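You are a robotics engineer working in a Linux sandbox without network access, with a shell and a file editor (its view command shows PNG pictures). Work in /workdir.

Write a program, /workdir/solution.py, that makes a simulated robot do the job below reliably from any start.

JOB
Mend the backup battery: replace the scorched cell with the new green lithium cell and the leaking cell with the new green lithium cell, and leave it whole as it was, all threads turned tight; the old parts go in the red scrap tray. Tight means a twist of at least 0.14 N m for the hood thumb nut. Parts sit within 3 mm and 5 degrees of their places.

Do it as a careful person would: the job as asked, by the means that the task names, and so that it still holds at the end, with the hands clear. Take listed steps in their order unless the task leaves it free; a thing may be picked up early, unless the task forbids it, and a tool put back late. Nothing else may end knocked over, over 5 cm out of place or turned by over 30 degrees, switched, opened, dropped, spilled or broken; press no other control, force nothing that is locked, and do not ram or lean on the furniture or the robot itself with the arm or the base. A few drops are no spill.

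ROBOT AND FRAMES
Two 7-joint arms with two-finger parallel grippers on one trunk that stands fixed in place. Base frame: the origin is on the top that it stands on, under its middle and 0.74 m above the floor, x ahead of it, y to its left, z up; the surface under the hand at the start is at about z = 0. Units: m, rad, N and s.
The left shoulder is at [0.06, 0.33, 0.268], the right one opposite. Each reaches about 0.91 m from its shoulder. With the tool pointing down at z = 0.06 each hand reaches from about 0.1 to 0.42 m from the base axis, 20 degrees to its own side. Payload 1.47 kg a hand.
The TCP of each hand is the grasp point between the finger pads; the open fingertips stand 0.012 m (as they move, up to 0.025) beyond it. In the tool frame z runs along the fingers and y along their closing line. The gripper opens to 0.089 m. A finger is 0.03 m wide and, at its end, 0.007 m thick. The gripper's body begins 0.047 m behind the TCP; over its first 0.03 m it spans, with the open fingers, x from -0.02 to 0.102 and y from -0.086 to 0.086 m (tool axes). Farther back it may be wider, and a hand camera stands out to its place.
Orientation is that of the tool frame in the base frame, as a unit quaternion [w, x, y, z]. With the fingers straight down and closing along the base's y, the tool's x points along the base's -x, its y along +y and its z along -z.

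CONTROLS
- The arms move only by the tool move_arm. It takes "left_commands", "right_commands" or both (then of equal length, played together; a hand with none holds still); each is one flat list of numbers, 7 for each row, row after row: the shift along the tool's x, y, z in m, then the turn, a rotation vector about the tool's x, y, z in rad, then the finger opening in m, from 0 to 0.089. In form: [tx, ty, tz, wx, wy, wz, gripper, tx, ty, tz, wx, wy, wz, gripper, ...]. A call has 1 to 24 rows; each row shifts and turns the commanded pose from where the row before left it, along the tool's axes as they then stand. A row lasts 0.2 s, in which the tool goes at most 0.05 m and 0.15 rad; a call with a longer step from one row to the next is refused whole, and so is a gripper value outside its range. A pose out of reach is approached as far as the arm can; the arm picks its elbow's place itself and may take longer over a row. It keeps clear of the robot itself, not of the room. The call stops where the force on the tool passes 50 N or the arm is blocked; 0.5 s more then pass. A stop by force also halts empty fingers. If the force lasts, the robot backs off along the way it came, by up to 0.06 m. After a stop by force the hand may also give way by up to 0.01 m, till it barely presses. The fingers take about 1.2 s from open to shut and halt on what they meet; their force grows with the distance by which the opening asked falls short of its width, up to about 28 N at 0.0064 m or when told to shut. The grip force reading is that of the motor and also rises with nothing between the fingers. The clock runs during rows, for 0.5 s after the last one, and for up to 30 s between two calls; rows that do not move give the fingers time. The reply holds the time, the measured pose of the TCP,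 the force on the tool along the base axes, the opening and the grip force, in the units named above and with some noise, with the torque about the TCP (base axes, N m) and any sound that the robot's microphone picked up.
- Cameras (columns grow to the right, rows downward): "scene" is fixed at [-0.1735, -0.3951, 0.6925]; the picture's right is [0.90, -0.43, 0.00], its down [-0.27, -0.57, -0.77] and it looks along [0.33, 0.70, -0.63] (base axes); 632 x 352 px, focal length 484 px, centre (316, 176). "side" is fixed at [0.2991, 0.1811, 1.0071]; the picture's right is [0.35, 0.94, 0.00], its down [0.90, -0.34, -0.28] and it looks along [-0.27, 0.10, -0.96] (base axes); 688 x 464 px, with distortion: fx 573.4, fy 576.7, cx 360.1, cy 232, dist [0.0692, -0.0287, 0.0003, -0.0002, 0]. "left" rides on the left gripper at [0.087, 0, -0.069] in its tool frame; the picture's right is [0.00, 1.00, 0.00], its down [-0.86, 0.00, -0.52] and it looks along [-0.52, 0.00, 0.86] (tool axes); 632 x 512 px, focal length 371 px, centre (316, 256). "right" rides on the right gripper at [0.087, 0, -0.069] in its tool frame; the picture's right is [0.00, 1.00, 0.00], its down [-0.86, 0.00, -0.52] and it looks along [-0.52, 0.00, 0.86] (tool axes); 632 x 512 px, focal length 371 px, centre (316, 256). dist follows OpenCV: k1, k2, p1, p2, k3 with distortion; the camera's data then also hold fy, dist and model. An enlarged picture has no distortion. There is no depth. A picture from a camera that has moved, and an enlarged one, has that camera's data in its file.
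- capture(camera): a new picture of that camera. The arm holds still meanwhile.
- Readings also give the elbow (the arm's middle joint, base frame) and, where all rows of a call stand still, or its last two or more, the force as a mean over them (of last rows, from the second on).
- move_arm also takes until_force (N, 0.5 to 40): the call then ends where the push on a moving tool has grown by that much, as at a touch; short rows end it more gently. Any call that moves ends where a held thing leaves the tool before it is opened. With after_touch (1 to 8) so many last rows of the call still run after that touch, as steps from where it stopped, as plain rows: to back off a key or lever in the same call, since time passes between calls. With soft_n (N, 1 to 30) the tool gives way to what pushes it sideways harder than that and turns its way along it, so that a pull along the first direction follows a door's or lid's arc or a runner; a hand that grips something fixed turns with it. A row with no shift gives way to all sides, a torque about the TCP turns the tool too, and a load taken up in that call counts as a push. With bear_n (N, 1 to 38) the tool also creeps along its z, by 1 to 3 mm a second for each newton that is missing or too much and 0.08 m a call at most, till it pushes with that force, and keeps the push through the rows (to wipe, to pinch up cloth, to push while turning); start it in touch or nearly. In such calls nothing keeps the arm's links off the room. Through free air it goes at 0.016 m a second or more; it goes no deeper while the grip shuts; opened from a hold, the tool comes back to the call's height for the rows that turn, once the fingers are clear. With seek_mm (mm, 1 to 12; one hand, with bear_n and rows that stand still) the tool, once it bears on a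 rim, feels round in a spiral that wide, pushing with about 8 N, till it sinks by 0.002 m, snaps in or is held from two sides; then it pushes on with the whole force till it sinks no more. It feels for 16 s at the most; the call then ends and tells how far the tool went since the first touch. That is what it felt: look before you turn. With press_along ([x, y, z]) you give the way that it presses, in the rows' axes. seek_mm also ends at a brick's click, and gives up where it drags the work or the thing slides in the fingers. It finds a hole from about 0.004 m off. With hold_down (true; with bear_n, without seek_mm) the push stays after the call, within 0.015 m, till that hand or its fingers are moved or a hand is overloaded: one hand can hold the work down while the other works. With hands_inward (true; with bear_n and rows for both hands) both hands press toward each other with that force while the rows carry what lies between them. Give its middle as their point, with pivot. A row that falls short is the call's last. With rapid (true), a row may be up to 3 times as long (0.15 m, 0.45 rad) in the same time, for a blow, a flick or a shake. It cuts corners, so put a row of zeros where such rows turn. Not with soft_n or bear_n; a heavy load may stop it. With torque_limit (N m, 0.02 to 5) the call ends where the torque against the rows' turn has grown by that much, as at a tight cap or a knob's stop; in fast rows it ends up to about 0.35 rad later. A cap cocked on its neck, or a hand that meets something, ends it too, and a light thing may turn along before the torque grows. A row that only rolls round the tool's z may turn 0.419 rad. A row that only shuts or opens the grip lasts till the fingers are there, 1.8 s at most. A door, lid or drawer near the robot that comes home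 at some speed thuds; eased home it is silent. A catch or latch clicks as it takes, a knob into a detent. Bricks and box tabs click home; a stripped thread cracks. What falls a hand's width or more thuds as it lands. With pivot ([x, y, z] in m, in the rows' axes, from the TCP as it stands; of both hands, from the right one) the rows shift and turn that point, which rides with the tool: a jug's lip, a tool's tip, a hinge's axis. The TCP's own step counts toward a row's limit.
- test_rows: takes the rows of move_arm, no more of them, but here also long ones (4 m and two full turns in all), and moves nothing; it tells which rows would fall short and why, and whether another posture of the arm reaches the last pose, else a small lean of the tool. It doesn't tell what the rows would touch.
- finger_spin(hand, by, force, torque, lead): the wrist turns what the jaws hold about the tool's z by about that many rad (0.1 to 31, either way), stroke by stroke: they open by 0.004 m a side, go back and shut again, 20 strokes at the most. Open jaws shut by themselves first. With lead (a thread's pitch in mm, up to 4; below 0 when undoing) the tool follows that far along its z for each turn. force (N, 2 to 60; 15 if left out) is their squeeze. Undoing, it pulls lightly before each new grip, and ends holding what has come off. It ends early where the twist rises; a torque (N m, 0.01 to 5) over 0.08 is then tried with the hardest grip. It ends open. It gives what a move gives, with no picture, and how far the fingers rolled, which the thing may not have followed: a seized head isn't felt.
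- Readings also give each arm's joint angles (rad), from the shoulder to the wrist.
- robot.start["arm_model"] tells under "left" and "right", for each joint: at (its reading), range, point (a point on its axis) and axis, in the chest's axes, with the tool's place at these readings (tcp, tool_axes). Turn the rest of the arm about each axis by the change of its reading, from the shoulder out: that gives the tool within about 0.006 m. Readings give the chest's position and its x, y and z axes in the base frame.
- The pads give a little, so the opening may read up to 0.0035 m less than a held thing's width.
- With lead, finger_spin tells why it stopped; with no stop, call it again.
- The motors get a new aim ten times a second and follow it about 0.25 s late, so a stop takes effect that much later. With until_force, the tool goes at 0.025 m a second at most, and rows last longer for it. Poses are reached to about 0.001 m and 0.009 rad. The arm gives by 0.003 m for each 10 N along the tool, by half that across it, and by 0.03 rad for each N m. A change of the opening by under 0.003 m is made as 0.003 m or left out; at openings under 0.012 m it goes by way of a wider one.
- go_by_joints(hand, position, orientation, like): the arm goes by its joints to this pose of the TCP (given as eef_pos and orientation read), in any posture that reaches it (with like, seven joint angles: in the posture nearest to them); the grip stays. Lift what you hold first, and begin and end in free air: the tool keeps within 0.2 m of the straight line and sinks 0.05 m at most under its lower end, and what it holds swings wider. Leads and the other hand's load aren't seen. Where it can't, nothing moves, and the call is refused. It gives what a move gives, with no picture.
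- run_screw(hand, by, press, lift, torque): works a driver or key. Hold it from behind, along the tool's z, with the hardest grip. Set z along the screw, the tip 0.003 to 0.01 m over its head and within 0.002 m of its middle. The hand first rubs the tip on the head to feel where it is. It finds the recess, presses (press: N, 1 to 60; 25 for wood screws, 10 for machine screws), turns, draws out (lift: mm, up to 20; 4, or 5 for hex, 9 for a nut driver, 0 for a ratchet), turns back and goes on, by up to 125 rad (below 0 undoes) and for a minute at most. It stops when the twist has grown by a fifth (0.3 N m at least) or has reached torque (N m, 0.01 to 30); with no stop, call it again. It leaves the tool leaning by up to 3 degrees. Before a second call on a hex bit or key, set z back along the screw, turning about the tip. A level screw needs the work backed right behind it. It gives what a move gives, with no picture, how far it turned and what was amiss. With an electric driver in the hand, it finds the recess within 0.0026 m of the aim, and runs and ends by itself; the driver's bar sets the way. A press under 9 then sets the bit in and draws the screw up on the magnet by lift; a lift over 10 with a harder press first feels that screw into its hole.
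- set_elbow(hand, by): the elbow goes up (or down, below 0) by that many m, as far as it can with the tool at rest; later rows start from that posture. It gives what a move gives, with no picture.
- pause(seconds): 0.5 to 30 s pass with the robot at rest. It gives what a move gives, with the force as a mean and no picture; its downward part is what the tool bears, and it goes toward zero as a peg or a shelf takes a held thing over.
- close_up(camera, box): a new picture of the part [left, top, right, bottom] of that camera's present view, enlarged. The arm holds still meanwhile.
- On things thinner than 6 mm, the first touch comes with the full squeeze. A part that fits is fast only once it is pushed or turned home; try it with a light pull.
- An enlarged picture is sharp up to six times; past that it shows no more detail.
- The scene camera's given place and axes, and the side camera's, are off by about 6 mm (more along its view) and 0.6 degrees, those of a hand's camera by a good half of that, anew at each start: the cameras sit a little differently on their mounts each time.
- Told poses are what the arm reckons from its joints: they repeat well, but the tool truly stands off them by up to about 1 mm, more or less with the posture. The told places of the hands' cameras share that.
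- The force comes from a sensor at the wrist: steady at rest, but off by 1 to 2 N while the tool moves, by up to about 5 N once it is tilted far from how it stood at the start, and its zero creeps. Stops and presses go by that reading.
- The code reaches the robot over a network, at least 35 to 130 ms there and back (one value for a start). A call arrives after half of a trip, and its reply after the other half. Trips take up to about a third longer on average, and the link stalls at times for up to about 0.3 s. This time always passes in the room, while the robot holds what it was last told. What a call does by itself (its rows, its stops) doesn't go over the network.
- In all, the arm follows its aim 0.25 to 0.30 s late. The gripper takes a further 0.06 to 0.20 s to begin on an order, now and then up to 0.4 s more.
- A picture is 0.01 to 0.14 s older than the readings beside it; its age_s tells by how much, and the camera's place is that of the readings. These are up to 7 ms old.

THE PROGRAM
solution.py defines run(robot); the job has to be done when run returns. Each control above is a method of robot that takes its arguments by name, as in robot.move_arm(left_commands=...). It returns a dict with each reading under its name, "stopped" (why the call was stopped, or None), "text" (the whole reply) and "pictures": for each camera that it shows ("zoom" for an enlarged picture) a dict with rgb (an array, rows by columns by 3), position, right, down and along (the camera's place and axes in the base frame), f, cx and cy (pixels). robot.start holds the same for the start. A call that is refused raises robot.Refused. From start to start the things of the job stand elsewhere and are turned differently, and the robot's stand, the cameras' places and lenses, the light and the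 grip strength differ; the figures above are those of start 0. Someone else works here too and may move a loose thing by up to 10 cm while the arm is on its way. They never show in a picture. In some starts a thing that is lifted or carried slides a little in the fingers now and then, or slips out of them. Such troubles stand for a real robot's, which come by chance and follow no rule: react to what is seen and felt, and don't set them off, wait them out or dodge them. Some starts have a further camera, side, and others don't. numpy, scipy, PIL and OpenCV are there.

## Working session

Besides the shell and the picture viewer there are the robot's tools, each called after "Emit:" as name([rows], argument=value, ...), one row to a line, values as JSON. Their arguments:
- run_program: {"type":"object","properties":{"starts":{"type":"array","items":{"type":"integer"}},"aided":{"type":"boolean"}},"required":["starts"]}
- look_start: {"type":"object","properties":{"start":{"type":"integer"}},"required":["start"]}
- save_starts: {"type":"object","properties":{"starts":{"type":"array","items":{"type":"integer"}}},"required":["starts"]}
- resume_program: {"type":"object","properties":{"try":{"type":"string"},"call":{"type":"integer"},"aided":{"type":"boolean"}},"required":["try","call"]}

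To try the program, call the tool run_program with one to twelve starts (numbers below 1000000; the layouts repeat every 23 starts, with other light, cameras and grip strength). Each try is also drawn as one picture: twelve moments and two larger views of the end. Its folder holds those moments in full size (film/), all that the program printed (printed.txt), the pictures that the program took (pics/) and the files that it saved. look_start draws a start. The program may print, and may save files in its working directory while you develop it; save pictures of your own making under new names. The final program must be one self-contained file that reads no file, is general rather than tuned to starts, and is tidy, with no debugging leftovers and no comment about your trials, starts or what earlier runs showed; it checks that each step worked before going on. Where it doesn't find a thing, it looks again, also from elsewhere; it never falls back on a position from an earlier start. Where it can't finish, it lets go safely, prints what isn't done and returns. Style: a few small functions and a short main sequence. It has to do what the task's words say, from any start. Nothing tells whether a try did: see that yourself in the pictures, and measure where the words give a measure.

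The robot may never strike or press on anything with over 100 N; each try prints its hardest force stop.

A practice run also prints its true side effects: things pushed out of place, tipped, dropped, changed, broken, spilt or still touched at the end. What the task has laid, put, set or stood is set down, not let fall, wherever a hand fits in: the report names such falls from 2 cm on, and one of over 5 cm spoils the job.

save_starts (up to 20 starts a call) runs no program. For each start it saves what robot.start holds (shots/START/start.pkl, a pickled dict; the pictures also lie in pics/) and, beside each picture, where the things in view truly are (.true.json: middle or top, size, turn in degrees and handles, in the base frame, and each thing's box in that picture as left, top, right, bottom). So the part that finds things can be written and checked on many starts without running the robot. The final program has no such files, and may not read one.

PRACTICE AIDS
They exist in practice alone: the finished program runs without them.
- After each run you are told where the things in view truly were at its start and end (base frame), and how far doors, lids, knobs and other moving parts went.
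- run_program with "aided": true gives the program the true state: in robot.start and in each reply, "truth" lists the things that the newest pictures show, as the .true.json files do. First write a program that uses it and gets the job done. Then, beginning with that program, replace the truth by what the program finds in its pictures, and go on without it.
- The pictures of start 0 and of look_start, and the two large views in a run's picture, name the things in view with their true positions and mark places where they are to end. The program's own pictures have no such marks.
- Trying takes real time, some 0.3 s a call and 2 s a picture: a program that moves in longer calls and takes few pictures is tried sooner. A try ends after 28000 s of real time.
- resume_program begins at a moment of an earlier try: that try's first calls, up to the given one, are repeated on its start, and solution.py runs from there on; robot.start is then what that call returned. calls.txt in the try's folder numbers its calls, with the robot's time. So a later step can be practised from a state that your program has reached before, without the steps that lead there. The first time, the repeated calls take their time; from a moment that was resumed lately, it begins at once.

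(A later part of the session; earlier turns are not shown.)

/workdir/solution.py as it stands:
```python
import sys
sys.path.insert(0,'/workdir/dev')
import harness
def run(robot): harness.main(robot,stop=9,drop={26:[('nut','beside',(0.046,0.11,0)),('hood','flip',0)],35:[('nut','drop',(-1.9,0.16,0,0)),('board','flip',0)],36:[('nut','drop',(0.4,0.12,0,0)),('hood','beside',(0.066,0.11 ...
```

```bash
cd /workdir && cat src/d_work.py
```

```text
SURVEY = [(0.25, 0.52, -70), (0.30, 0.28, -90), (0.28, 0.05, -110), (0.30, -0.15, -180), (0.40, 0.02, -180),
          (0.45, 0.26, -180), (0.36, 0.50, -180), (0.29, 0.36, -260), (0.28, 0.12, -270), (0.26, -0.12, -270)]
PAD, SPARE, EYE = 0.014, 0.016, np.array([0.087, 0, -0.069])
# Grips of a lying cell or nut: the hand's yaw against its top end, the tilt, the distance from that end and an offset.
RAISING_GRIPS = {"cell": [(0, -0.96, 0.025, 0), (np.pi, 0.44, 0.025, 0), (0, -0.84, 0.015, 0), (np.pi, 0.44, 0.013, 0)],
                 "nut": [(0, -0.96, 0.0045, 0), (np.pi, 0.44, 0.0045, -0.008)]}


def lying_grasp(part, pose, yaw, tilt, along, offset):
    tool = tool_pose(apply(pose, np.array([0, 0, -along])), np.arctan2(pose[1, 2], pose[0, 2]) + yaw, tilt)
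    return part.tool_at(pose, inv(tool @ shift(offset, 0, -PAD)) @ pose)


def lying_grasps(part, pose):
    """Grasps from which a round part can be stood up; then those that only bring it to a better place."""
    def strain(tool):
        off_middle, too_near = radius(tool[:3, 3], part.middle(pose)[:2]), max(0, 0.22 - radius(wrist(tool)))
        return tool[2, 2] + 5 * (off_middle + too_near) + 0.03 * awkwardness(tool)

    alongs = np.arange(0.002, 0.065, 0.0075) if part.cell else [0.0045]
    sides = itertools.product((0, np.pi), (0, 0.13, -0.13, 0.28, -0.28, 0.44, -0.5), alongs, [0] if part.cell else (0, 0.008, -0.008))
    ends = itertools.product((np.pi / 2, -np.pi / 2), (0, 0.14, -0.14, 0.28, -0.28), [-part.centre[2]], (0, 0.01, -0.01))
    raising, sides, ends = ([lying_grasp(part, pose, *grip) for grip in grips] for grips in (RAISING_GRIPS[part.shape], sides, ends))
    return raising + sorted(sides, key=strain) + sorted(ends, key=strain)


def grasps(part, pose):
    """Tool poses that hold the part at that pose, the plainest first."""
    if part.round and abs(pose[2, 2]) < 0.97:
        return lying_grasps(part, pose)
    edge = 0.006 if part.round else 0.02 * (part.kind == "battery")
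    ways, top = [(0, 0), (0, edge), (0, -edge), (0.26, 0), (0.52, 0), (0.52, edge), (-0.52, -edge)], shift(z=part.hold)
    if pose[2, 2] < 0:
        ways, top = [(-0.96, 0), (0.44, -0.008)] * part.round + ways, shift(z=max(part.low[2], -0.012)) @ turn(x=np.pi)
    frames = spins(pose @ top, 12 if part.round and not (part.cell and part.mounted) else 2)
    crosswise = spins(pose @ top @ shift(z=0.002) @ turn(z=np.pi / 2), 2) if part.kind == "board" and pose[2, 2] > 0 else []
    return [part.tool_at(pose, inv(tool) @ pose) for frames in (frames, crosswise) for tilt, along in ways
            for tool in sorted((frame @ tool_pose((0, 0, 0), 0, tilt) @ shift(along, 0, -PAD) for frame in frames), key=awkwardness)]


class Worker:
    """The left arm with its camera, at work on the bench."""

    def __init__(self, robot):
        self.robot, self.arm, self.right, self.bench = robot, Arm(robot, "left"), Arm(robot, "right"), Bench()
        self.held = self.grip = self.wood = self.free_force = None

    def load(self):
        return apply(self.grip, self.held.body) if self.held else np.zeros((0, 3))

    def hand(self):
        """Points on the hand, with the room that it needs to let go."""
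        return hand_points(self.held.span(self.grip) + SPARE if self.held else self.arm.opening)

    def lack(self, poses):
        """How much higher the hand and its load have to be to pass at each of these poses."""
        return np.maximum(0, self.bench.overlap(np.vstack([self.hand(), self.load()]), poses, 0.024, self.held) + 0.012)

    def has_room(self, poses, part, margin=0.004):
        """Whether the hand fits at each of these poses, where the fingers may be round that part."""
        return (awkwardness(poses) < MOST_ROLL) & (self.bench.overlap(self.hand(), poses, margin, part) <= 0)

    def path(self, goal, part=None):
        """A low and clear way to the goal, or None."""
        if not self.has_room(goal[None], part or self.held)[0]:
            return None
        level = route(self.arm.aim, goal, max(self.arm.aim[2, 3], goal[2, 3]))[:-1]
        poses = [shift(z=lift) @ pose for lift, pose in zip(maximum_filter1d(self.lack(level), 3), level)] + [goal]
        return poses if max(pose[2, 3] for pose in poses) < 0.45 and self.arm.reaches(poses) else None

    def check_hold(self):
        if self.arm.read("gripper_width") < 0.006:
            raise Trouble(f"the {self.held.kind} has left the fingers")

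    def follow(self, poses, **options):
        stop = self.arm.move(poses, **options)
        if self.held:
            self.bench.update(self.held, self.arm.pose() @ self.grip)
            self.check_hold()
        if stop:
            raise Trouble(f"the arm stopped: {stop.split(';')[0]}")
        if len(poses) > 1:
            self.arm.straighten()

    def rise(self, height):
        self.follow([shift(z=height) @ self.arm.aim], pace=0.01, until_force=12)

    def approach(self, goal, part=None):
        poses = self.path(goal, part)
        if poses is None:
            raise Trouble("there is no clear way down")
        self.follow(poses[:-1])

    def descend(self, goal, part=None):
        self.approach(goal, part)
        if radius(goal[:3, 3]) < 0.195 and goal[2, 3] < 0.1 and goal[2, 2] < -0.99:
            self.arm.swing_aside()
        self.follow([goal], pace=0.01, until_force=4)
        self.free_force = self.arm.felt()
        note("   arrived", to_step(inv(goal) @ self.arm.pose()) * 1000)

    def picture(self, *hidden):
        hidden = [apply(self.arm.pose(), points) for points in [*finger_boxes(self.arm.read("gripper_width")), *hidden] if len(points)]
        return self.robot.capture(camera="left")["pictures"]["left"], hidden

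    def view(self, *hidden):
        picture, hidden = self.picture(*hidden)
        return View(picture, self.wood, hidden)

    def views_from(self, spots, count):
        views = []
        for spot in spots:
            poses = self.path(spot) if len(views) < count else None
            if poses:
                self.follow(poses)
                views.append(self.view(self.load()))
        return views

    def hidden(self, part, spot):
        """The share of a part that the fingers and their load would hide from the camera there."""
        rays = [points - EYE for points in (apply(inv(spot) @ part.pose, self.bench.marks(part)[:, :3]),
                                            np.vstack([*finger_boxes(self.arm.read("gripper_width")), self.load()]))]
        sights, blocked = (ray / norm(ray, axis=1, keepdims=True) for ray in rays)
        return np.mean((sights @ blocked.T).max(1) > np.cos(0.035))

    def locate(self, part, goal):
        """Looks at a part from two low places beside the goal and refines its pose."""
        asides = (0.09, 0.13, 0.06) if self.held and not self.held.round else (0.05, 0.1, 0.01)
        level = [goal @ shift(y=side * aside) for aside in asides for side in (1, -1)]
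        if part.lost and part.entry and not part.mounted:
            level = sorted(spins(tool_pose(part.middle(part.pose) + (0, 0, 0.02), 0), 5), key=awkwardness)[:4] + level
        spots = [(shift(z=lift + more) @ spot, lift + more + 0.045 * (i // 2)) for more in (0, 0.06)
                 for i, (spot, lift) in enumerate(zip(level, np.maximum(0.04, self.lack(level))))]
        spots.sort(key=lambda spot: spot[1] + 0.25 * self.hidden(part, spot[0]))
        views = self.views_from([spot for spot, _ in spots], 2 + (len(level) > 6))
        self.bench.check(part, views)
        return views

    def survey(self):
        """Looks over the whole bench; the first time it also calibrates the camera."""
        self.arm.fingers(WIDE)
        self.arm.unfold()
        pictures = []
        for x, y, yaw in SURVEY + rng.uniform(-1, 1, (len(SURVEY), 3)) * (0.015, 0.015, 10):
            poses = route(self.arm.aim, tool_pose((x, y, HIGH), np.radians(yaw)), max(HIGH, self.arm.aim[2, 3]))
            if self.arm.reaches(poses):
                self.follow(poses)
                pictures.append(self.picture())
        self.wood = wood_colour([picture for picture, _ in pictures])
        views = [View(picture, self.wood, hidden) for picture, hidden in pictures]
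        if not View.calibrated:
            self.bench.take_stock(views, [self.bench.battery])
            nuts = sorted((nut.pose[:3, 3] for nut in self.bench.nuts), key=radius, reverse=True)
            views += self.views_from([tool_pose((*nut[:2], z), bearing(nut) - roll * np.pi / 2) for nut in nuts
                                      for z, roll in ((0.22, 3), (0.22, 2), (0.22, 1), (0.14, 1), (0.14, 2), (0.14, 3))], 6)
            calibrate(views, nuts)
            self.bench.check(self.bench.battery, views[-3:])
        self.bench.take_stock(views, self.bench.parts)

    def choose(self, part, wanted=lambda tool: True):
        """The first grasp of a part that is in reach, with the fingers set for it; or None."""
        if part.pose is None:
            raise Trouble(f"the {part.kind} is not to be seen")
        for tool in grasps(part, part.pose):
            self.arm.opening = part.span(inv(tool) @ part.pose) + SPARE
            if wanted(tool) and self.path(tool, part):
                self.arm.fingers(self.arm.opening)
                return tool
        return None

    def shut_on(self, part):
        if not -0.004 < self.arm.fingers(0.0) - part.span(inv(self.arm.aim) @ part.pose) < 0.002:
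            raise Trouble(f"the fingers missed the {part.kind}")

    def take(self, part):
        """Shuts the fingers, which centres the part between them, and lifts it clear."""
        self.shut_on(part)
        self.held, self.grip = part, inv(self.arm.pose()) @ part.pose
        if abs(self.grip[1, 2]) < 0.7:
            askew, step = np.arctan2(-self.grip[1, 0], self.grip[1, 1]), np.pi if part.round else np.pi / 2
            self.grip = self.grip @ turn(z=askew - step * round(askew / step))
        self.grip[1, 3] -= part.middle(self.grip)[1]
        if part.mounted:
            self.draw_out()
        else:
            self.rise(0.012)

    def draw_out(self):
        """Lifts the held part off the battery, unless it proves to be fast there."""
        part, low = self.held, self.arm.aim
        part.mounted = False
        self.rise(0.012 + part.entry)
        if (self.free_force - self.arm.felt())[2] > 2.5:
            self.follow([low], pace=0.002)
            self.held, part.mounted = None, True
            raise Trouble(f"the {part.kind} is fast on the battery")

    def reach(self, part, tool):
        """Brings the open fingers round a part and looks whether it is still there."""
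        self.descend(tool, part)
        quality = fit(self.bench.marks(part), [self.view()], part.pose, part.spread(part.pose, 0.002, 0.001, 0.02))[1]
        note("   between", quality)
        if quality < 0.3:
            raise Trouble(f"the {part.kind} is not between the fingers")

    def pick(self, part, wanted=lambda tool: True):
        for act in (self.locate, self.reach):
            tool = self.choose(part, wanted)
            if tool is None:
                raise OutOfReach(f"the {part.kind} is out of reach")
            act(part, tool)
        self.take(part)

    def check_grip(self):
        """Looks whether the held part has slid along or down in the fingers, and allows for it."""
        tool, views, marks = self.arm.pose(), [self.view()], self.bench.marks(self.held)
        axes = abs(self.grip[:3, :3]).T
        fits = [fit(marks, views, tool @ self.grip, np.r_[axes @ (along, 0.0008, down), axes @ (0, 0.01, 0.005)], 1500)
                for along, down in ((0.0015, 0.0015), (0.01 + self.held.high[0] / 2, 0.0015), (0.0015, 0.02))]
        pose, quality = max(fits, key=lambda found: found[1])
        note("   grip", self.held.kind, fits[0][1], quality, tool[:3, :3].T @ (pose - tool @ self.grip)[:3, 3] * 1000)
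        slid = quality > max(fits[0][1] + 0.05, 0.3)
        if slid:
            self.grip = inv(tool) @ pose
            note("   SLID")
        return slid

    def lower(self, z, force):
        """Goes straight down towards that height until a touch; returns how far above it the hand is."""
        stop = self.arm.move([shift(z=z - 0.01 - self.arm.aim[2, 3]) @ self.arm.aim], pace=0.002, until_force=force)
        self.check_hold()
        note("   lower", bool(stop), (self.arm.pose()[2, 3] - z) * 1000)
        return self.arm.pose()[2, 3] - z

    def let_go(self):
        part, self.held = self.held, None
        self.arm.fingers(part.span(self.grip) + SPARE)
        self.rise(0.04)

    def put(self, goal, seated=False):
        """Lowers the held part to the goal, feeling its way into a seat, lets go and looks at it."""
        part, tool = self.held, self.held.tool_at(goal, self.grip)
        self.descend(shift(z=0.006 + (part.entry if seated else 0.006)) @ tool)
        short = self.lower(tool[2, 3], 4)
        for feel in (False, True, False, True):
            if seated and short > 0.0045:
                if feel:
                    self.arm.send([np.zeros(6)] * 3, 1.0, bear_n=5, seek_mm=3, press_along=(-self.arm.aim[2, :3]).tolist())
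                short = self.lower(tool[2, 3], 6)
        if short > (0.0045 if seated else 0.02 if part.lost else 0.009):
            if seated:
                self.draw_out()
            raise Trouble(f"the {part.kind} does not go down")
        landed = goal.copy()
        landed[:2, 3] = (self.arm.pose() @ self.grip)[:2, 3]
        self.bench.update(part, landed)
        part.mounted = seated
        self.let_go()
        if seated:
            self.locate(part, tool)
        else:
            self.bench.check(part, [self.view()])

    def options(self, goals, grips, margin):
        """Goals for the held part that are in reach with each of these grips; of the later ones few are tried."""
        goals = np.reshape(goals, (-1, 4, 4))
        for grip in grips:
            goals = goals[self.has_room(self.held.tool_at(goals, grip), self.held, margin)]
        picks = {int(len(goals) ** power) - 1 for power in np.linspace(0, 1, 40)}
        return (goal for i, goal in enumerate(goals)
                if i in picks and all(self.path(self.held.tool_at(goal, grip)) for grip in grips))

    def reachable(self, *choices, margin=0.004):
        """The first goal in reach, if need be from higher up. A choice holds goals, and grips that are to follow."""
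        for _ in range(2):
            for goals, *later in choices:
                for goal in self.options(goals, [self.grip, *later], margin):
                    return goal
            self.arm.unfold()
        raise Trouble(f"there is no place for the {self.held.kind}")

    def park(self, wanted=lambda goal: True):
        """Sets the held part down on a free spot: upright, or else so that it can be turned further next."""
        part = self.held
        self.check_grip()
        choices = [[list(filter(wanted, self.bench.free_poses(part, part.upright, self.grip)))]]
        for rest in [part.lying] * part.round + [part.flipped] * (not part.cell):
            for rest, way in itertools.product(spins(rest, 2), RAISING_GRIPS.get(part.shape, [])[:2] or [None]):
                later = inv(lying_grasp(part, rest, *way)) @ rest if way else self.grip
                goals = self.bench.free_poses(part, rest, self.grip)
                choices.append([[goal for goal in goals if radius(wrist(goal @ inv(later))) > 0.26], later])
        goal = self.reachable(*choices, margin=0.012)
        self.approach(part.tool_at(goal, self.grip))
        self.check_grip()
        self.put(goal)
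```

```bash
cd /workdir && cat src/e_job.py; cat dev/harness.py dev/stub.sh dev/sub.py dev/header.txt
```

```text
def stroke(worker, nut):
    """The widest clear stroke round a nut, as the tool's pose at its start and the angle to turn."""
    point, step = nut.pose[:3, 3] + (0, 0, nut.hold + PAD), np.pi / 12
    poses = {k: tool_pose(point, bearing(point) - k * step) for k in range(3, 22)}
    clear = {k for k, pose in poses.items() if worker.bench.overlap(worker.hand(), [pose], 0.008, nut)[0] <= 0}
    spans = [range(low, low + count + 1) for count in (12, 10, 8, 6, 4)
             for low in sorted(clear, key=lambda low: abs(low + count / 2 - 12))]
    for span in filter(clear.issuperset, spans):
        way = worker.path(poses[span[0]], nut)
        if way and worker.arm.reaches(way + [poses[k] for k in span[2::2]]):
            return poses[span[0]], (len(span) - 1) * step
    raise Trouble("there is no room to turn the nut")


def reach_nut(worker, nut):
    """Brings the open fingers round a nut, at the start of a stroke; returns that pose and the stroke's angle."""
    worker.arm.fingers(nut.width + SPARE)
    worker.locate(nut, stroke(worker, nut)[0])
    start, angle = stroke(worker, nut)
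    worker.reach(nut, start)
    return start, angle


def wind_to(worker, nut, start, angle):
    """Opens the fingers and rolls them to that angle of the stroke, at the nut's present height."""
    arm = worker.arm
    arm.fingers(nut.width + 0.01)
    roll(worker, wrist_roll(start) + angle - wrist_roll(arm.aim))
    goal = start @ turn(z=angle)
    goal[2, 3] = nut.pose[2, 3] + nut.hold + PAD
    worker.follow([goal])


def roll(worker, angle, **limit):
    """Rolls the wrist; tells whether the torque limit ended it."""
    count = int(abs(angle) / 0.4) + 1
    stop = worker.arm.send([np.r_[np.zeros(5), angle / count]] * count, **limit)
    if stop and "torque grew" not in stop:
        raise Trouble(f"the wrist stopped: {stop}")
    return bool(stop)


def advance(nut, angle):
    """Follows the nut along its thread."""
    rise = np.clip(nut.seat[2, 3] - angle * PITCH / (2 * np.pi), NUT_TOP, NUT_TOP + THREAD) - nut.seat[2, 3]
    nut.seat, nut.pose = shift(z=rise) @ nut.seat, shift(z=rise) @ nut.pose


def unscrew(worker, nut):
    start, angle = reach_nut(worker, nut)
    turns = (NUT_TOP + THREAD - nut.seat[2, 3]) / PITCH + 1.2
    for _ in range(int(turns * 2 * np.pi / angle) + 1):
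        wind_to(worker, nut, start, angle)
        worker.shut_on(nut)
        roll(worker, -angle)
        advance(nut, -angle)
    wind_to(worker, nut, start, angle / 2)
    worker.take(nut)


def pull_tight(worker, nut, start, angle, wanted):
    """Turns the nut on in small steps; tells whether two in a row met the wanted twist."""
    wind_to(worker, nut, start, 0)
    empty, twists = worker.arm.felt()[5], [0, 0]
    worker.shut_on(nut)
    while min(twists[-2:]) < wanted and 0.075 * (len(twists) - 2) < min(angle, 1.5):
        roll(worker, 0.075)
        twists.append(worker.arm.read("ft_torque")[2] - empty)
    note("   twists", np.array(twists[2:]))
    return min(twists[-2:]) >= wanted


def tighten(worker, nut):
    start, angle = reach_nut(worker, nut)
    wanted, tight = 0.22, False
    for _ in range(int(10 * 2 * np.pi / angle)):
        wind_to(worker, nut, start, 0)
        worker.shut_on(nut)
        seated = roll(worker, angle, torque_limit=0.12)
        advance(nut, wrist_roll(worker.arm.aim) - wrist_roll(start))
        if seated:
            tight, wanted = pull_tight(worker, nut, start, angle, wanted), max(0.18, wanted - 0.01)
        if tight:
            break
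    worker.arm.fingers(nut.width + SPARE)
    worker.rise(0.04)
    if not tight:
        raise Trouble("the nut does not get tight")
    nut.seat[2, 3] = NUT_TOP
    worker.locate(nut, start)
    if not worker.bench.seated(nut):
        raise Trouble("the nut is not down")


def turn_over(worker):
    """Lets the right hand roll the held hood or board right side up, and takes it back by its top."""
    part, right = worker.held, worker.right
    goal = max(spins(shift(0.3, 0.27, 0.33) @ turn(z=np.pi / 2) @ part.flipped, 2), key=lambda goal: (goal @ inv(worker.grip))[1, 0])
    worker.approach(goal @ inv(worker.grip))
    worker.follow([goal @ inv(worker.grip)])
    worker.check_grip()
    part.pose = worker.arm.pose() @ worker.grip
    end, rest = tool_pose(apply(part.pose, np.array([0, 0, -0.008])) - (0, part.high[0], 0), -np.pi / 2, -np.pi / 2), right.aim
    before = end @ shift(z=-0.06)
    try:
        if right.move([before, end], until_force=10) or right.fingers(0.0) < 0.03:
            raise Trouble(f"the right hand missed the {part.kind}")
        worker.let_go()
        right.move([end @ turn(z=3.14 * np.sign(right.read("joint angles")[6]))])
        part.pose = right.pose() @ inv(end) @ part.pose
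        worker.follow([max(grasps(part, part.pose)[:2], key=lambda tool: tool[1, 0])], until_force=5)
        worker.shut_on(part)
    finally:
        right.fingers(WIDE)
        right.move([right.aim @ shift(z=-0.06), before @ turn(z=to_step(inv(end) @ right.aim)[5] / 2), before, rest])
    worker.take(part)


def drag(worker, part):
    """Draws a low part out of a tight spot, with the shut fingertips pressed on its top."""
    def cost(step):
        blocked = heights[bench.room.cells(body + np.linspace(0, step, 5)[:, None])] > body[:, 2].min() + 0.004
        return crowding[bench.room.cells(top + step)] + blocked.mean() + max(0, abs(radius(top + step) - 0.32) - 0.06)

    arm, bench, body = worker.arm, worker.bench, apply(part.pose, part.body)
    top, heights = np.r_[part.middle(part.pose)[:2], body[:, 2].max()], bench.heights(part)
    crowding = cv2.GaussianBlur(heights.clip(0, 0.1), (0, 0), 10)
    tools = [shift(*top) @ frame @ tool_pose((0, 0, 0.008), 0, tilt) @ shift(z=-finger_reach(0))
             for tilt in (0, 0.28, -0.28) for frame in spins(np.eye(4), 12)]
    arm.opening = 0.0
    for step, tool in itertools.product(sorted(circle(0.05, count=16)[:, :3], key=cost)[:3], tools):
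        way = np.array([shift(*place) @ tool for place in np.linspace(0, step, 5)])
        if not part.mounted and top[2] < 0.045 and worker.has_room(way, part).all() and worker.path(tool, part):
            arm.fingers(0.0)
            worker.descend(tool, part)
            press = {"bear_n": 4, "press_along": (-tool[2, :3]).tolist()}
            arm.send([np.zeros(6)] * 6, 1.0, **press)
            arm.move([shift(*step) @ arm.aim], 0.004, 1.0, **press)
            worker.rise(0.04)
            part.lose()
            return worker.survey()
    raise OutOfReach(f"the {part.kind} is out of reach")


def set_aside(worker, part):
    try:
        worker.pick(part)
    except OutOfReach:
        return drag(worker, part)
    if not part.round and worker.grip[2, 2] > 0:
        turn_over(worker)
    worker.park()


def stand_ready(worker, part):
    """Sees to it that a loose part stands upright where the hand can take it from straight above."""
    for _ in range(10):
        if part.mounted or worker.choose(part, lambda tool: tool[2, 2] < -0.999 and part.pose[2, 2] > 0.999) is not None:
            return
        set_aside(worker, part)
    raise Trouble(f"the {part.kind} cannot be stood up")


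def stand_up_early(worker, cell):
    with contextlib.suppress(OutOfReach):
        stand_ready(worker, cell)


def next_spare(worker):
    for cell in sorted(worker.bench.spares, key=lambda cell: cell.pose is None or cell.pose[2, 2] < 0.7):
        if cell.seat is None and worker.choose(cell) is not None:
            return cell
    raise Trouble("no new cell is within reach")


def take_off(worker, part):
    if part.kind == "nut" and part.mounted:
        make_room(worker)
        unscrew(worker, part)
        worker.park()
    else:
        set_aside(worker, part)
    stand_ready(worker, part)


def mount(worker, part):
    battery = worker.bench.battery
    if part.mounted:
        worker.locate(part, grasps(part, part.pose)[0])
        if part.kind == "nut" or worker.bench.seated(part):
            return
    stand_ready(worker, part)
    worker.pick(part, lambda tool: part.pose[2, 2] > 0.999
                and (part.round or worker.path(battery.pose @ part.seat @ inv(part.pose) @ tool, battery)))
    seats = spins(part.seat, {"nut": 12, "new cell": 2}.get(part.kind, 1))
    goal = worker.reachable([sorted((battery.pose @ seat for seat in seats), key=lambda goal: awkwardness(goal @ inv(worker.grip)))])
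    seat = inv(battery.pose) @ goal
    worker.locate(battery, goal @ inv(worker.grip))
    if worker.check_grip() and part.round:
        raise Trouble(f"the {part.kind} has slid in the fingers")
    worker.put(battery.pose @ seat, seated=True)
    if not worker.bench.seated(part):
        raise Trouble(f"the {part.kind} is not in its seat")


def scrap(worker, cell):
    bench, tray = worker.bench, worker.bench.tray

    def scrapped():
        return cell.pose is not None and tray.covers(cell.middle(cell.pose) * (1, 1, 0.3))

    def place():
        heights = bench.heights(cell, 0.016)
        spots = apply(tray.pose, np.array([(0, 0.025, 0), (0, -0.025, 0), (0.02, 0, 0), (-0.02, 0, 0)]))
        goals = [goal for spot in sorted(spots, key=radius) if heights[bench.room.cells(spot)] < 0.01
                 for goal in spins(shift(*spot[:2], 0.004) @ cell.upright, 12)]
        return worker.reachable([sorted(goals, key=lambda goal: awkwardness(goal @ inv(worker.grip)) // 0.6)])

    if tray.pose is None:
        raise Trouble("the tray is not to be seen")
    if not scrapped():
        stand_ready(worker, cell)
        worker.pick(cell)
        worker.locate(tray, place() @ inv(worker.grip))
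        worker.check_grip()
        worker.put(place())
        bench.check(cell, worker.locate(tray, worker.arm.aim))
    if not scrapped():
        raise Trouble("the old cell is not in the tray")


def find_bad_cells(worker):
    """The scorched and the leaking cell: their rings are black and rust-coloured instead of white."""
    battery, cells = worker.bench.battery, worker.bench.cells
    worker.arm.fingers(WIDE)
    frames = sorted(spins(battery.pose, 2), key=awkwardness)
    views = worker.views_from([frame @ tool_pose((0.02, y, z), 0) for z in (0.18, 0.24) for frame in frames for y in (0.03, -0.03)], 2)
    worker.bench.check(battery, views)
    rings = [np.vstack([view.sample(apply(cell.pose, circle(0.0054)[:, :3])) for view in views]) for cell in cells]
    if max(np.isnan(ring).mean() for ring in rings) > 0.6:
        raise Trouble("not all cells are in view")
    red, yellow, light = np.nanmedian(rings, 1).T
    note("rings", red + yellow, light, np.isnan(rings).mean((1, 2)))
    rusty = red + yellow > 0.7
    order = [i for i in np.argsort(light) if not rusty[i]]
    if len(order) != 3 or light[order[1]] - light[order[0]] < 0.5:
        raise Trouble("the bad cells cannot be told from the good ones")
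    return cells[order[0]], cells[rusty.argmax()]


def cramped(pose, margin):
    nuts = apply(pose, np.array([(-STUD, 0, 0), (STUD, 0, 0)]))
    return radius(nuts).min() < 0.17 + margin or radius(nuts, MAST).min() < 0.125 + margin


def make_room(worker):
    """Moves the whole battery out a little if it stands too near the robot for the hand to turn the nuts."""
    bench, battery = worker.bench, worker.bench.battery
    if all(nut.mounted for nut in bench.nuts) and cramped(battery.pose, 0):
        worker.pick(battery)
        if bench.home is None:
            bench.home = battery.pose @ shift(z=-battery.pose[2, 3])
        worker.park(lambda goal: not cramped(goal, 0.015) and goal[:3, 0] @ bench.home[:3, 0] > 0.85)


def put_back(worker):
    battery, home = worker.bench.battery, worker.bench.home
    if home is not None and norm(battery.pose[:2, 3] - home[:2, 3]) > 0.015:
        worker.pick(battery, lambda tool: worker.path(home @ inv(battery.pose) @ tool, battery))
        worker.approach(home @ inv(worker.grip))
        worker.check_grip()
        worker.put(home)


def free_hand(worker):
    """Sets down what the hand still holds, and lifts the open fingers clear."""
    if worker.held and worker.arm.fingers(0.0) > 0.006:
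        worker.bench.room.stamp(apply(worker.arm.pose(), worker.load()) * (1, 1, 0.5), worker.bench.room.heights)
        worker.rise(0.035)
        worker.park()
    else:
        if worker.held:
            worker.held.lose()
        worker.held = None
        worker.arm.fingers(min(WIDE, worker.arm.read("gripper_width") + SPARE))
        worker.rise(0.04)


def attempt(worker, step, *things):
    """Does a step; after a mishap it takes stock and tries again."""
    what = " ".join([step.__name__.replace("_", " "), *(thing.kind for thing in things if isinstance(thing, Part))])
    for count in range(8):
        note("=====", what, count, tag=what)
        try:
            if count:
                free_hand(worker)
                worker.survey()
            return step(worker, *things)
        except Exception as trouble:
            print(f"{what}: {trouble}")
            note("TROUBLE", trouble, "" if isinstance(trouble, Trouble) else __import__("traceback").format_exc())
    raise Trouble(what)


def clear_right_arm(worker):
    arm = worker.right
    arm.move([shift(z=0.36 - arm.aim[2, 3]) @ arm.aim, tool_pose((0.36, -0.2, 0.36), -0.6), tool_pose((0.32, -0.42, 0.36), -1.57)])


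def mend(worker):
    bench = worker.bench
    clear_right_arm(worker)
    attempt(worker, Worker.survey)
    for cell in bench.spares * 2:
        attempt(worker, stand_up_early, cell)
    for part in (*bench.nuts, bench.hood, bench.board):
        attempt(worker, take_off, part)
    for old in attempt(worker, find_bad_cells):
        attempt(worker, scrap, old)
        new = attempt(worker, next_spare)
        new.seat, old.seat = old.seat, None
        attempt(worker, mount, new)
    for part in (bench.board, bench.hood):
        attempt(worker, mount, part)
    for nut in bench.nuts:
        attempt(worker, mount, nut)
        attempt(worker, tighten, nut)
    attempt(worker, put_back)


def run(robot):
    worker = Worker(robot)
    try:
        mend(worker)
        print("The battery is mended.")
    except Trouble as trouble:
        print(f"Not done: '{trouble}' and the steps after it.")
        with contextlib.suppress(Trouble, robot.Refused):
            free_hand(worker)
        if worker.held:
            worker.arm.move([shift(z=-0.3) @ worker.arm.aim], pace=0.005, until_force=4)
            worker.arm.fingers(worker.held.span(worker.grip) + SPARE)
    worker.arm.move([shift(z=HIGH - worker.arm.aim[2, 3]) @ worker.arm.aim])
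import time, pickle, numpy as np, builtins, os, glob, traceback, sys, shutil
_log=open('log.txt','w')
def log(*a): builtins.print(*a,file=_log,flush=True)
def fmt(x):
    if isinstance(x,(float,np.floating)): return '%.3f'%x
    if isinstance(x,np.ndarray): return '['+' '.join(('%.4f' if np.max(np.abs(x))<0.7 else '%.2f')%v for v in x.ravel())+']'
    return str(x)
STATE={'tag':'','worker':None,'proxy':None}
def note(*a,tag=None):
    if tag: STATE['tag']=tag; a=(*a,'@%d'%STATE['proxy'].n)
    log(*[fmt(x) for x in a])
class Done(BaseException): pass
class Proxy:
    def __init__(s,robot,n=0):
        s.r=robot; s.start=robot.start; s.Refused=robot.Refused; s.n=n; s.t0=time.time(); s.last=robot.start; s.tests=0; s.why=''
        os.makedirs('data',exist_ok=True)
    def __getattr__(s,name):
        f=getattr(s.r,name)
        def g(**k):
            s.n+=1
            try: r=f(**k)
            except s.Refused as e:
                log('#%d'%s.n,name,'REFUSED',e); raise
            if name=='test_rows':
                if 'every row' not in r['text']: s.tests+=1; s.why=r['text'][:160].replace('\n',' ')
                return r
            if s.tests: log('   (%d tests failed; last: %s)'%(s.tests,s.why)); s.tests=0
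            if name in('capture','close_up'):
                import cv2
                w=STATE['worker']; pic=dict(list(r['pictures'].values())[0]); pic['png']=cv2.imencode('.png',pic.pop('rgb'))[1]
                st=dict(wood=w.wood,mount=STATE['View'].mount,held=w.held and w.bench.parts.index(w.held),grip=w.grip,parts=[(p.kind,p.pose,p.mounted,p.seat) for p in w.bench.parts]) if w else {}
                pickle.dump(dict(pic=pic,truth=r.get('truth'),tag=STATE['tag'],state=st,reply={a:b for a,b in s.last.items() if a not in('pictures','truth','text','arm_model')}),open('data/%04d.pkl'%s.n,'wb'))
                log('#%d'%s.n,name)
            else:
                h='right' if ('right_commands' in k or k.get('hand')=='right') else 'left'
                s.last=r
                known=('time_s','left_','right_','chest','stopped')
                extra=[l[:150] for l in r['text'].split('\n') if l and not l.startswith(known) and 'joints allow' not in l and 'head pan' not in l and name!='set_elbow']
                kk={a:b for a,b in k.items() if 'commands' not in a and a not in('like','orientation','hand','press_along')}
                n=len(k.get(h+'_commands',[]))//7
                log('#%d'%s.n,'%.0f/%.0f'%(r['time_s'],time.time()-s.t0),name[:4],h[0],n,kk or '','p',r[h+'_eef_pos'],'F',r[h+'_contact_force'],'Tz',r[h+'_ft_torque'][2],'w',r[h+'_gripper_width'],'J',[round(j,1) for j in r[h+'_joint angles']],('STOP '+r['stopped'][:70]) if r['stopped'] else '',*extra)
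            return r
        return g
def main(robot,patch=None,resume=None,stop=999,drop=None):
    """resume=(run dir name, call number): skips the attempts before that call."""
    src='\n'.join(open(f).read() for f in sorted(glob.glob('/workdir/src/*.py')))
    open('source.py','w').write(src); STATE['stop']=stop; STATE['drop']=drop
    G={'note':note,'__name__':'job'}; exec(compile(src,'source.py','exec'),G)
    init=G['Worker'].__init__
    def grab(self,r): init(self,r); STATE['worker']=self
    G['Worker'].__init__=grab; STATE['View']=G['View']
    p=Proxy(robot,resume[1] if resume else 0); STATE['proxy']=p
    att=G['attempt']; count=[0]
    if resume: G['clear_right_arm']=lambda w:None
    def attempt(worker,step,*things):
        b=worker.bench; i=count[0]; count[0]+=1
        if resume:
            f='/workdir/runs/%s/data/after_%02d.pk'%(resume[0],i)
            if os.path.exists(f) and pickle.load(open(f,'rb'))['n']<=resume[1]:
                shutil.copy(f,'data/'); return restore(G,worker,f)
        if i>=STATE.get('stop',999): raise Done()
        res=att(worker,step,*things)
        pickle.dump(dict(n=p.n,res=[b.parts.index(q) for q in res] if isinstance(res,(list,tuple)) else (res and b.parts.index(res)),home=b.home,parts=[dict(vars(q)) for q in b.parts],heights=b.room and b.room.heights,wood=worker.wood,mount=G['View'].mount,aim=worker.arm.aim,opening=worker.arm.opening),open('data/after_%02d.pk'%i,'wb'))
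        return res
    G['attempt']=attempt
    if patch: patch(G)
    if drop: inject(G,list(drop.get(which(robot),[])) if isinstance(drop,dict) else list(drop))
    try: G['run'](p)
    except Done: log('DONE')
    except Exception:
        log(traceback.format_exc()); raise
def restore(G,worker,file):
    s=pickle.load(open(file,'rb')); b=worker.bench
    for q,d in zip(b.parts,s['parts']): q.pose,q.mounted,q.seat=d['pose'],d['mounted'],d['seat']
    b.home=s.get('home'); b.room=G['Room']([]); b.room.heights=s['heights']; worker.wood=s['wood']; G['View'].mount=s['mount']; G['View'].calibrated=True; worker.arm.opening=s['opening']
    return [b.parts[i] for i in s['res']] if isinstance(s['res'],list) else (s['res'] and b.parts[s['res']])

def inject(G,plan):
    """plan: (kind, mode, value): at the next park of that kind, drop it with a tilt, or lay it upside down."""
    park=G['Worker'].park; shift,turn=G['shift'],G['turn']
    def hooked(w,*a):
        if plan and w.held.kind==plan[0][0]:
            kind,mode,val=plan.pop(0); part=w.held; note('INJECT',kind,mode,val)
            if mode=='flip':
                f=part.flipped; part.flipped=part.upright
                try: G['turn_over'](w)
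                finally: part.flipped=f
                park(w); part.lose(); raise G['Trouble']('injected flip')
            if mode=='beside':
                B=w.bench.battery.pose; d,h,tilt=val; up=shift(z=0.02)@w.arm.aim; off=min((B[:3,1]*d,-B[:3,1]*d),key=lambda o:G['radius'](B[:3,3]+o))
                if d<0: off=-off
                g=shift(*off)@up; g[2,3]=max(g[2,3],0.15); g2=g.copy(); g2[2,3]=h
                w.follow([up,g,g2@turn(y=tilt)]); w.arm.fingers(part.width+0.012); w.arm.felt(); w.arm.move([g]); w.arm.fingers(0.0); w.check_hold()
            goal=w.reachable([w.bench.free_poses(part,part.upright,w.grip)],margin=0.012)@G['inv'](w.grip)
            tilt,height,dx,dy=val
            w.approach(goal); w.follow([shift(dx,dy,height+0.08)@goal,shift(dx,dy,height)@goal@turn(y=tilt)])
            w.arm.fingers(0.06); w.arm.felt(); w.arm.fingers(0.0); w.check_hold()
        return park(w,*a)
    G['Worker'].park=hooked

def which(robot):
    import re
    m=re.search(r'start(\d+)',os.getcwd()); log('cwd',os.getcwd())
    return int(m.group(1)) if m else -1
#!/bin/bash
# usage: stub.sh ["extra python keyword args"]
cat > /workdir/solution.py <<F
import sys
sys.path.insert(0,'/workdir/dev')
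import harness
def run(robot): harness.main(robot,$1)
F
def sub(f,a,b,c=1):
    f={'a':'a_motion','b':'b_vision','c':'c_room','d':'d_work','e':'e_job'}.get(f,f); f='/workdir/src/%s.py'%f
    s=open(f).read(); assert s.count(a)>=1,(f,a); open(f,'w').write(s.replace(a,b) if c==0 else s.replace(a,b,c))
def between(f,a,b,new):
    f={'a':'a_motion','b':'b_vision','c':'c_room','d':'d_work','e':'e_job'}.get(f,f); f='/workdir/src/%s.py'%f
    s=open(f).read(); i=s.index(a); j=s.index(b,i+1) if b else len(s); open(f,'w').write(s[:i]+new+s[j:])
"""Mends the backup battery with the left arm and its camera.

The bench is mapped and the parts are found by fitting their outlines and colours to the pictures.
The nuts, the hood and the board come off, the two bad cells go to the tray, the new ones go in,
and all is put together again. Each step checks its result; after a mishap the bench is looked over anew.
"""
```

```bash
cd /workdir && cat /tmp/t1.py; cat dev/vis.py; cat dev/load.py; cat dev/brief.sh dev/trouble.sh; ls runs | tail -30; nproc; free -g; cp -r src /tmp/src_035
```

```text
import sys; sys.path.insert(0,'/workdir/dev')
from fake import *
for run,lo,hi,name in (('030_start5',215,480,'nut'),('030_start17',894,935,'board')):
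    S=shots(run,lo,hi); tag=S[0]['tag']; S=[d for d in S if toolpose(d)[2,3]>0.3][:10]; vs=[state_view(x)[0] for x in S]; v,b=state_view(S[-1])
    for p in b.parts:
        if p.pose is None: p.lost=True; print('missing',p.kind)
    t=time.time(); b.take_stock(vs,[p for p in b.parts if p.pose is None]); print(len(S),time.time()-t)
    print([ (t['name'],t['centre']) for t in truth(S,name)])
from load import *
def note(*a): print(*[np.round(x,4 if np.max(np.abs(x))<1 else 2) if isinstance(x,(float,np.ndarray,np.floating)) else x for x in a])
exec(source(),globals())
CAM=shift(0.087,0,-0.069); CAM[:3,:3]=np.array([[0,1,0],[-0.8557,0,-0.5175],[-0.5175,0,0.8557]]).T
def toolpose(d):
    if 'left_orientation' not in d.get('reply',{}):
        p=d['pic']; T=shift(*p['position']); T[:3,:3]=np.c_[p['right'],p['down'],p['along']]; return T@inv(CAM)
    w,x,y,z=d['reply']['left_orientation']
    return from_step(np.r_[d['reply']['left_eef_pos'],Rotation.from_quat([x,y,z,w]).as_rotvec()])
def mkview(d,wood):
    T=toolpose(d); v=View(d['pic'],wood,[apply(T,b) for b in finger_boxes(d.get('reply',{}).get('left_gripper_width',0.089))]); v.rgb=d['pic']['rgb']; return v
def truth(S,name):
    o={}
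    for d in S:
        for t in d['truth'] or []:
            if name in t['name'] and 'centre' in t: o[tuple(t['centre'])]=t
    return list(o.values())
def draw(v,items,size=None,scale=3):
    im=v.rgb.copy(); im[np.isnan(v.layers[0])]//=2; im[np.isnan(v.layers[0]),2]+=60
    im=cv2.resize(im,None,fx=scale,fy=scale,interpolation=cv2.INTER_CUBIC); allp=[]
    for marks,pose in items:
        val,w=v.match(marks,pose[None]); T=inv(v.told@View.mount)@pose
        p=apply(T,marks[:,:3]); a=np.cross(p,marks[:,3:6]@T[:3,:3].T); px=v.pixels(p+marks[:,9:10]*a/norm(a,axis=1,keepdims=True))
        for q,m,x,ww in zip(px,marks,val[0],w[0]):
            if ww>0.2:
                allp.append(q); c=((0,255,255) if x>0.4 else (255,0,255)) if m[10]<0 else ((0,0,255) if x>0.5 else (255,255,0))
                cv2.circle(im,tuple(((q+.5)*scale*16-8).astype(int)),24,c,-1,cv2.LINE_AA,4)
    if size:
        c=(np.mean(allp,0)*scale if allp else np.array([316,256])*scale)
        im=cv2.getRectSubPix(im,size,tuple(map(float,c)))
    return im
def save(ims,cols,f='/tmp/m.png'):
    while len(ims)%cols: ims.append(ims[0]*0)
    cv2.imwrite(f,np.vstack([np.hstack(ims[i:i+cols]) for i in range(0,len(ims),cols)])[...,::-1])
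def bench_of(run,i):
    s=pickle.load(open(f'/workdir/runs/{run}/data/after_{i:02d}.pk','rb')); b=Bench()
    for q,d in zip(b.parts,s['parts']): q.pose,q.mounted,q.seat=d['pose'],d['mounted'],d['seat']
    b.room=Room([]); b.room.heights=s['heights']; View.mount=s['mount']; return b,s
def mapim(b,k=2):
    h=b.heights(None); im=cv2.applyColorMap(np.uint8(np.sqrt((h/0.3).clip(0,1))*255),cv2.COLORMAP_TURBO)[...,::-1].copy(); im[h==0]=235
    im=cv2.resize(im[::-1,::-1],None,fx=k,fy=k,interpolation=cv2.INTER_NEAREST)
    def px(x,y): return (int((h.shape[1]-(y-Room.CORNER[1])/Room.STEP)*k),int((h.shape[0]-(x-Room.CORNER[0])/Room.STEP)*k))
    for r in (0.2,0.4): cv2.circle(im,px(*SHOULDER),int(r/Room.STEP*k),(0,0,0),1)
    for x in np.arange(0,0.7,0.1):
        for y in np.arange(-0.4,0.7,0.1): cv2.circle(im,px(x,y),2,(0,0,0) if abs(x)+abs(y)>0.01 else (255,0,255),-1)
    return im
def state_view(d):
    st=d['state']; View.mount=st['mount']; b=Bench()
    for q,(k,p,m,s) in zip(b.parts,st['parts']): q.pose,q.mounted,q.seat=p,m,s
    return mkview(d,WOOD if st['wood'] is None else st['wood']),b
import pickle,glob,sys,numpy as np,cv2,json
def shot(f):
    d=pickle.load(open(f,'rb')); d['file']=f; d['n']=int(f[-8:-4])
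    if 'png' in d['pic']: d['pic']['rgb']=cv2.imdecode(d['pic']['png'],1)
    return d
def shots(run,lo=0,hi=99999):
    return [shot(f) for f in sorted(glob.glob(f'/workdir/runs/{run}/data/*.pkl')) if lo<=int(f[-8:-4])<=hi]
def source(*names):
    return '\n'.join(open(f).read() for f in sorted(glob.glob('/workdir/src/*.py')) if not names or f.split('/')[-1][0] in names)
def pic(path):
    p=json.load(open(path+'.json')); p={k:(np.array(v) if isinstance(v,list) else v) for k,v in p.items()}
    p['rgb']=cv2.imread(path+'.png')[...,::-1].copy(); return p
#!/bin/bash
grep -v -E '^#[0-9]+ ([0-9/]+ (move|set_)|capture)' "$1/log.txt" | cut -c1-${2:-150}
#!/bin/bash
# context of each trouble: RUN [lines before] [how many] [width]
grep -v -E '^#[0-9]+ (capture|[0-9/]+ set_)' /workdir/runs/$1/log.txt | sed 's/ J \[[^]]*\]//; s/stopped in row/row/; s/(left hand): //' | grep -m ${3:-99} -B ${2:-3} TROUBLE | cut -c1-${4:-170}
029_start17
029_start18
029_start5
029_start6
029_start8
030_start16
030_start17
030_start19
030_start20
030_start5
030_start7
031_start44
031_start47
031_start49
031_start53
032_start47
032_start53
032_start70
032_start76
032_start93
032_start99
033_start26
033_start35
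033_start36
033_start47
034_start26
034_start35
034_start36
034_start47
034_start76
2
               total        used        free      shared  buff/cache   available
Mem:               3           0           3           0           0           3
Swap:              0           0           0
```

```bash
cd /workdir && grep -H "TROUBLE" runs/0[2-3]*/log.txt | sed 's#runs/##; s#/log.txt:TROUBLE##' | cut -c1-90 | awk '{r=$1; $1=""; c[r $0]++; if(c[r $0]==1) o[++n]=r $0} END{for(i=1;i<=n;i++) print o[i], "x" c[o[i]]}' | grep -E "left the|slid|SLID" ; grep -l SLID runs/0[2-3]*/log.txt | tr '\n' ' '
```

```text
027_start12 the new cell has slid in the fingers x1
028_start14 the new cell has slid in the fingers x1
028_start14 the nut has slid in the fingers x1
029_start16 the arm stopped: stopped in row 19 (left hand): the held thing left the tool x1
029_start16 the arm stopped: stopped in row 11 (left hand): the held thing left the tool x1
030_start16 the new cell has slid in the fingers x1
030_start17 the arm stopped: stopped in row 5 (left hand): the held thing left the tool x1
030_start5 the arm stopped: stopped in row 6 (left hand): the held thing left the tool x1
033_start26 the nut has left the fingers x1
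033_start35 the nut has left the fingers x2
033_start36 the nut has left the fingers x2
033_start36 the board has left the fingers x1
034_start26 the nut has left the fingers x1
034_start35 the nut has left the fingers x1
034_start36 the nut has left the fingers x1
034_start36 the hood has left the fingers x1
034_start47 the hood has left the fingers x1
runs/024_start0/log.txt runs/024_start22/log.txt runs/024_start5/log.txt runs/026_start2/log.txt runs/026_start4/log.txt runs/026_start6/log.txt runs/027_start12/log.txt runs/027_start9/log.txt runs/028_start14/log.txt runs/028_start15/log.txt runs/029_start16/log.txt runs/029_start6/log.txt runs/029_start8/log.txt runs/030_start16/log.txt runs/030_start17/log.txt runs/032_start53/log.txt runs/032_start99/log.txt runs/033_start35/log.txt runs/033_start36/log.txt runs/034_start35/log.txt runs/034_start76/log.txt 
```

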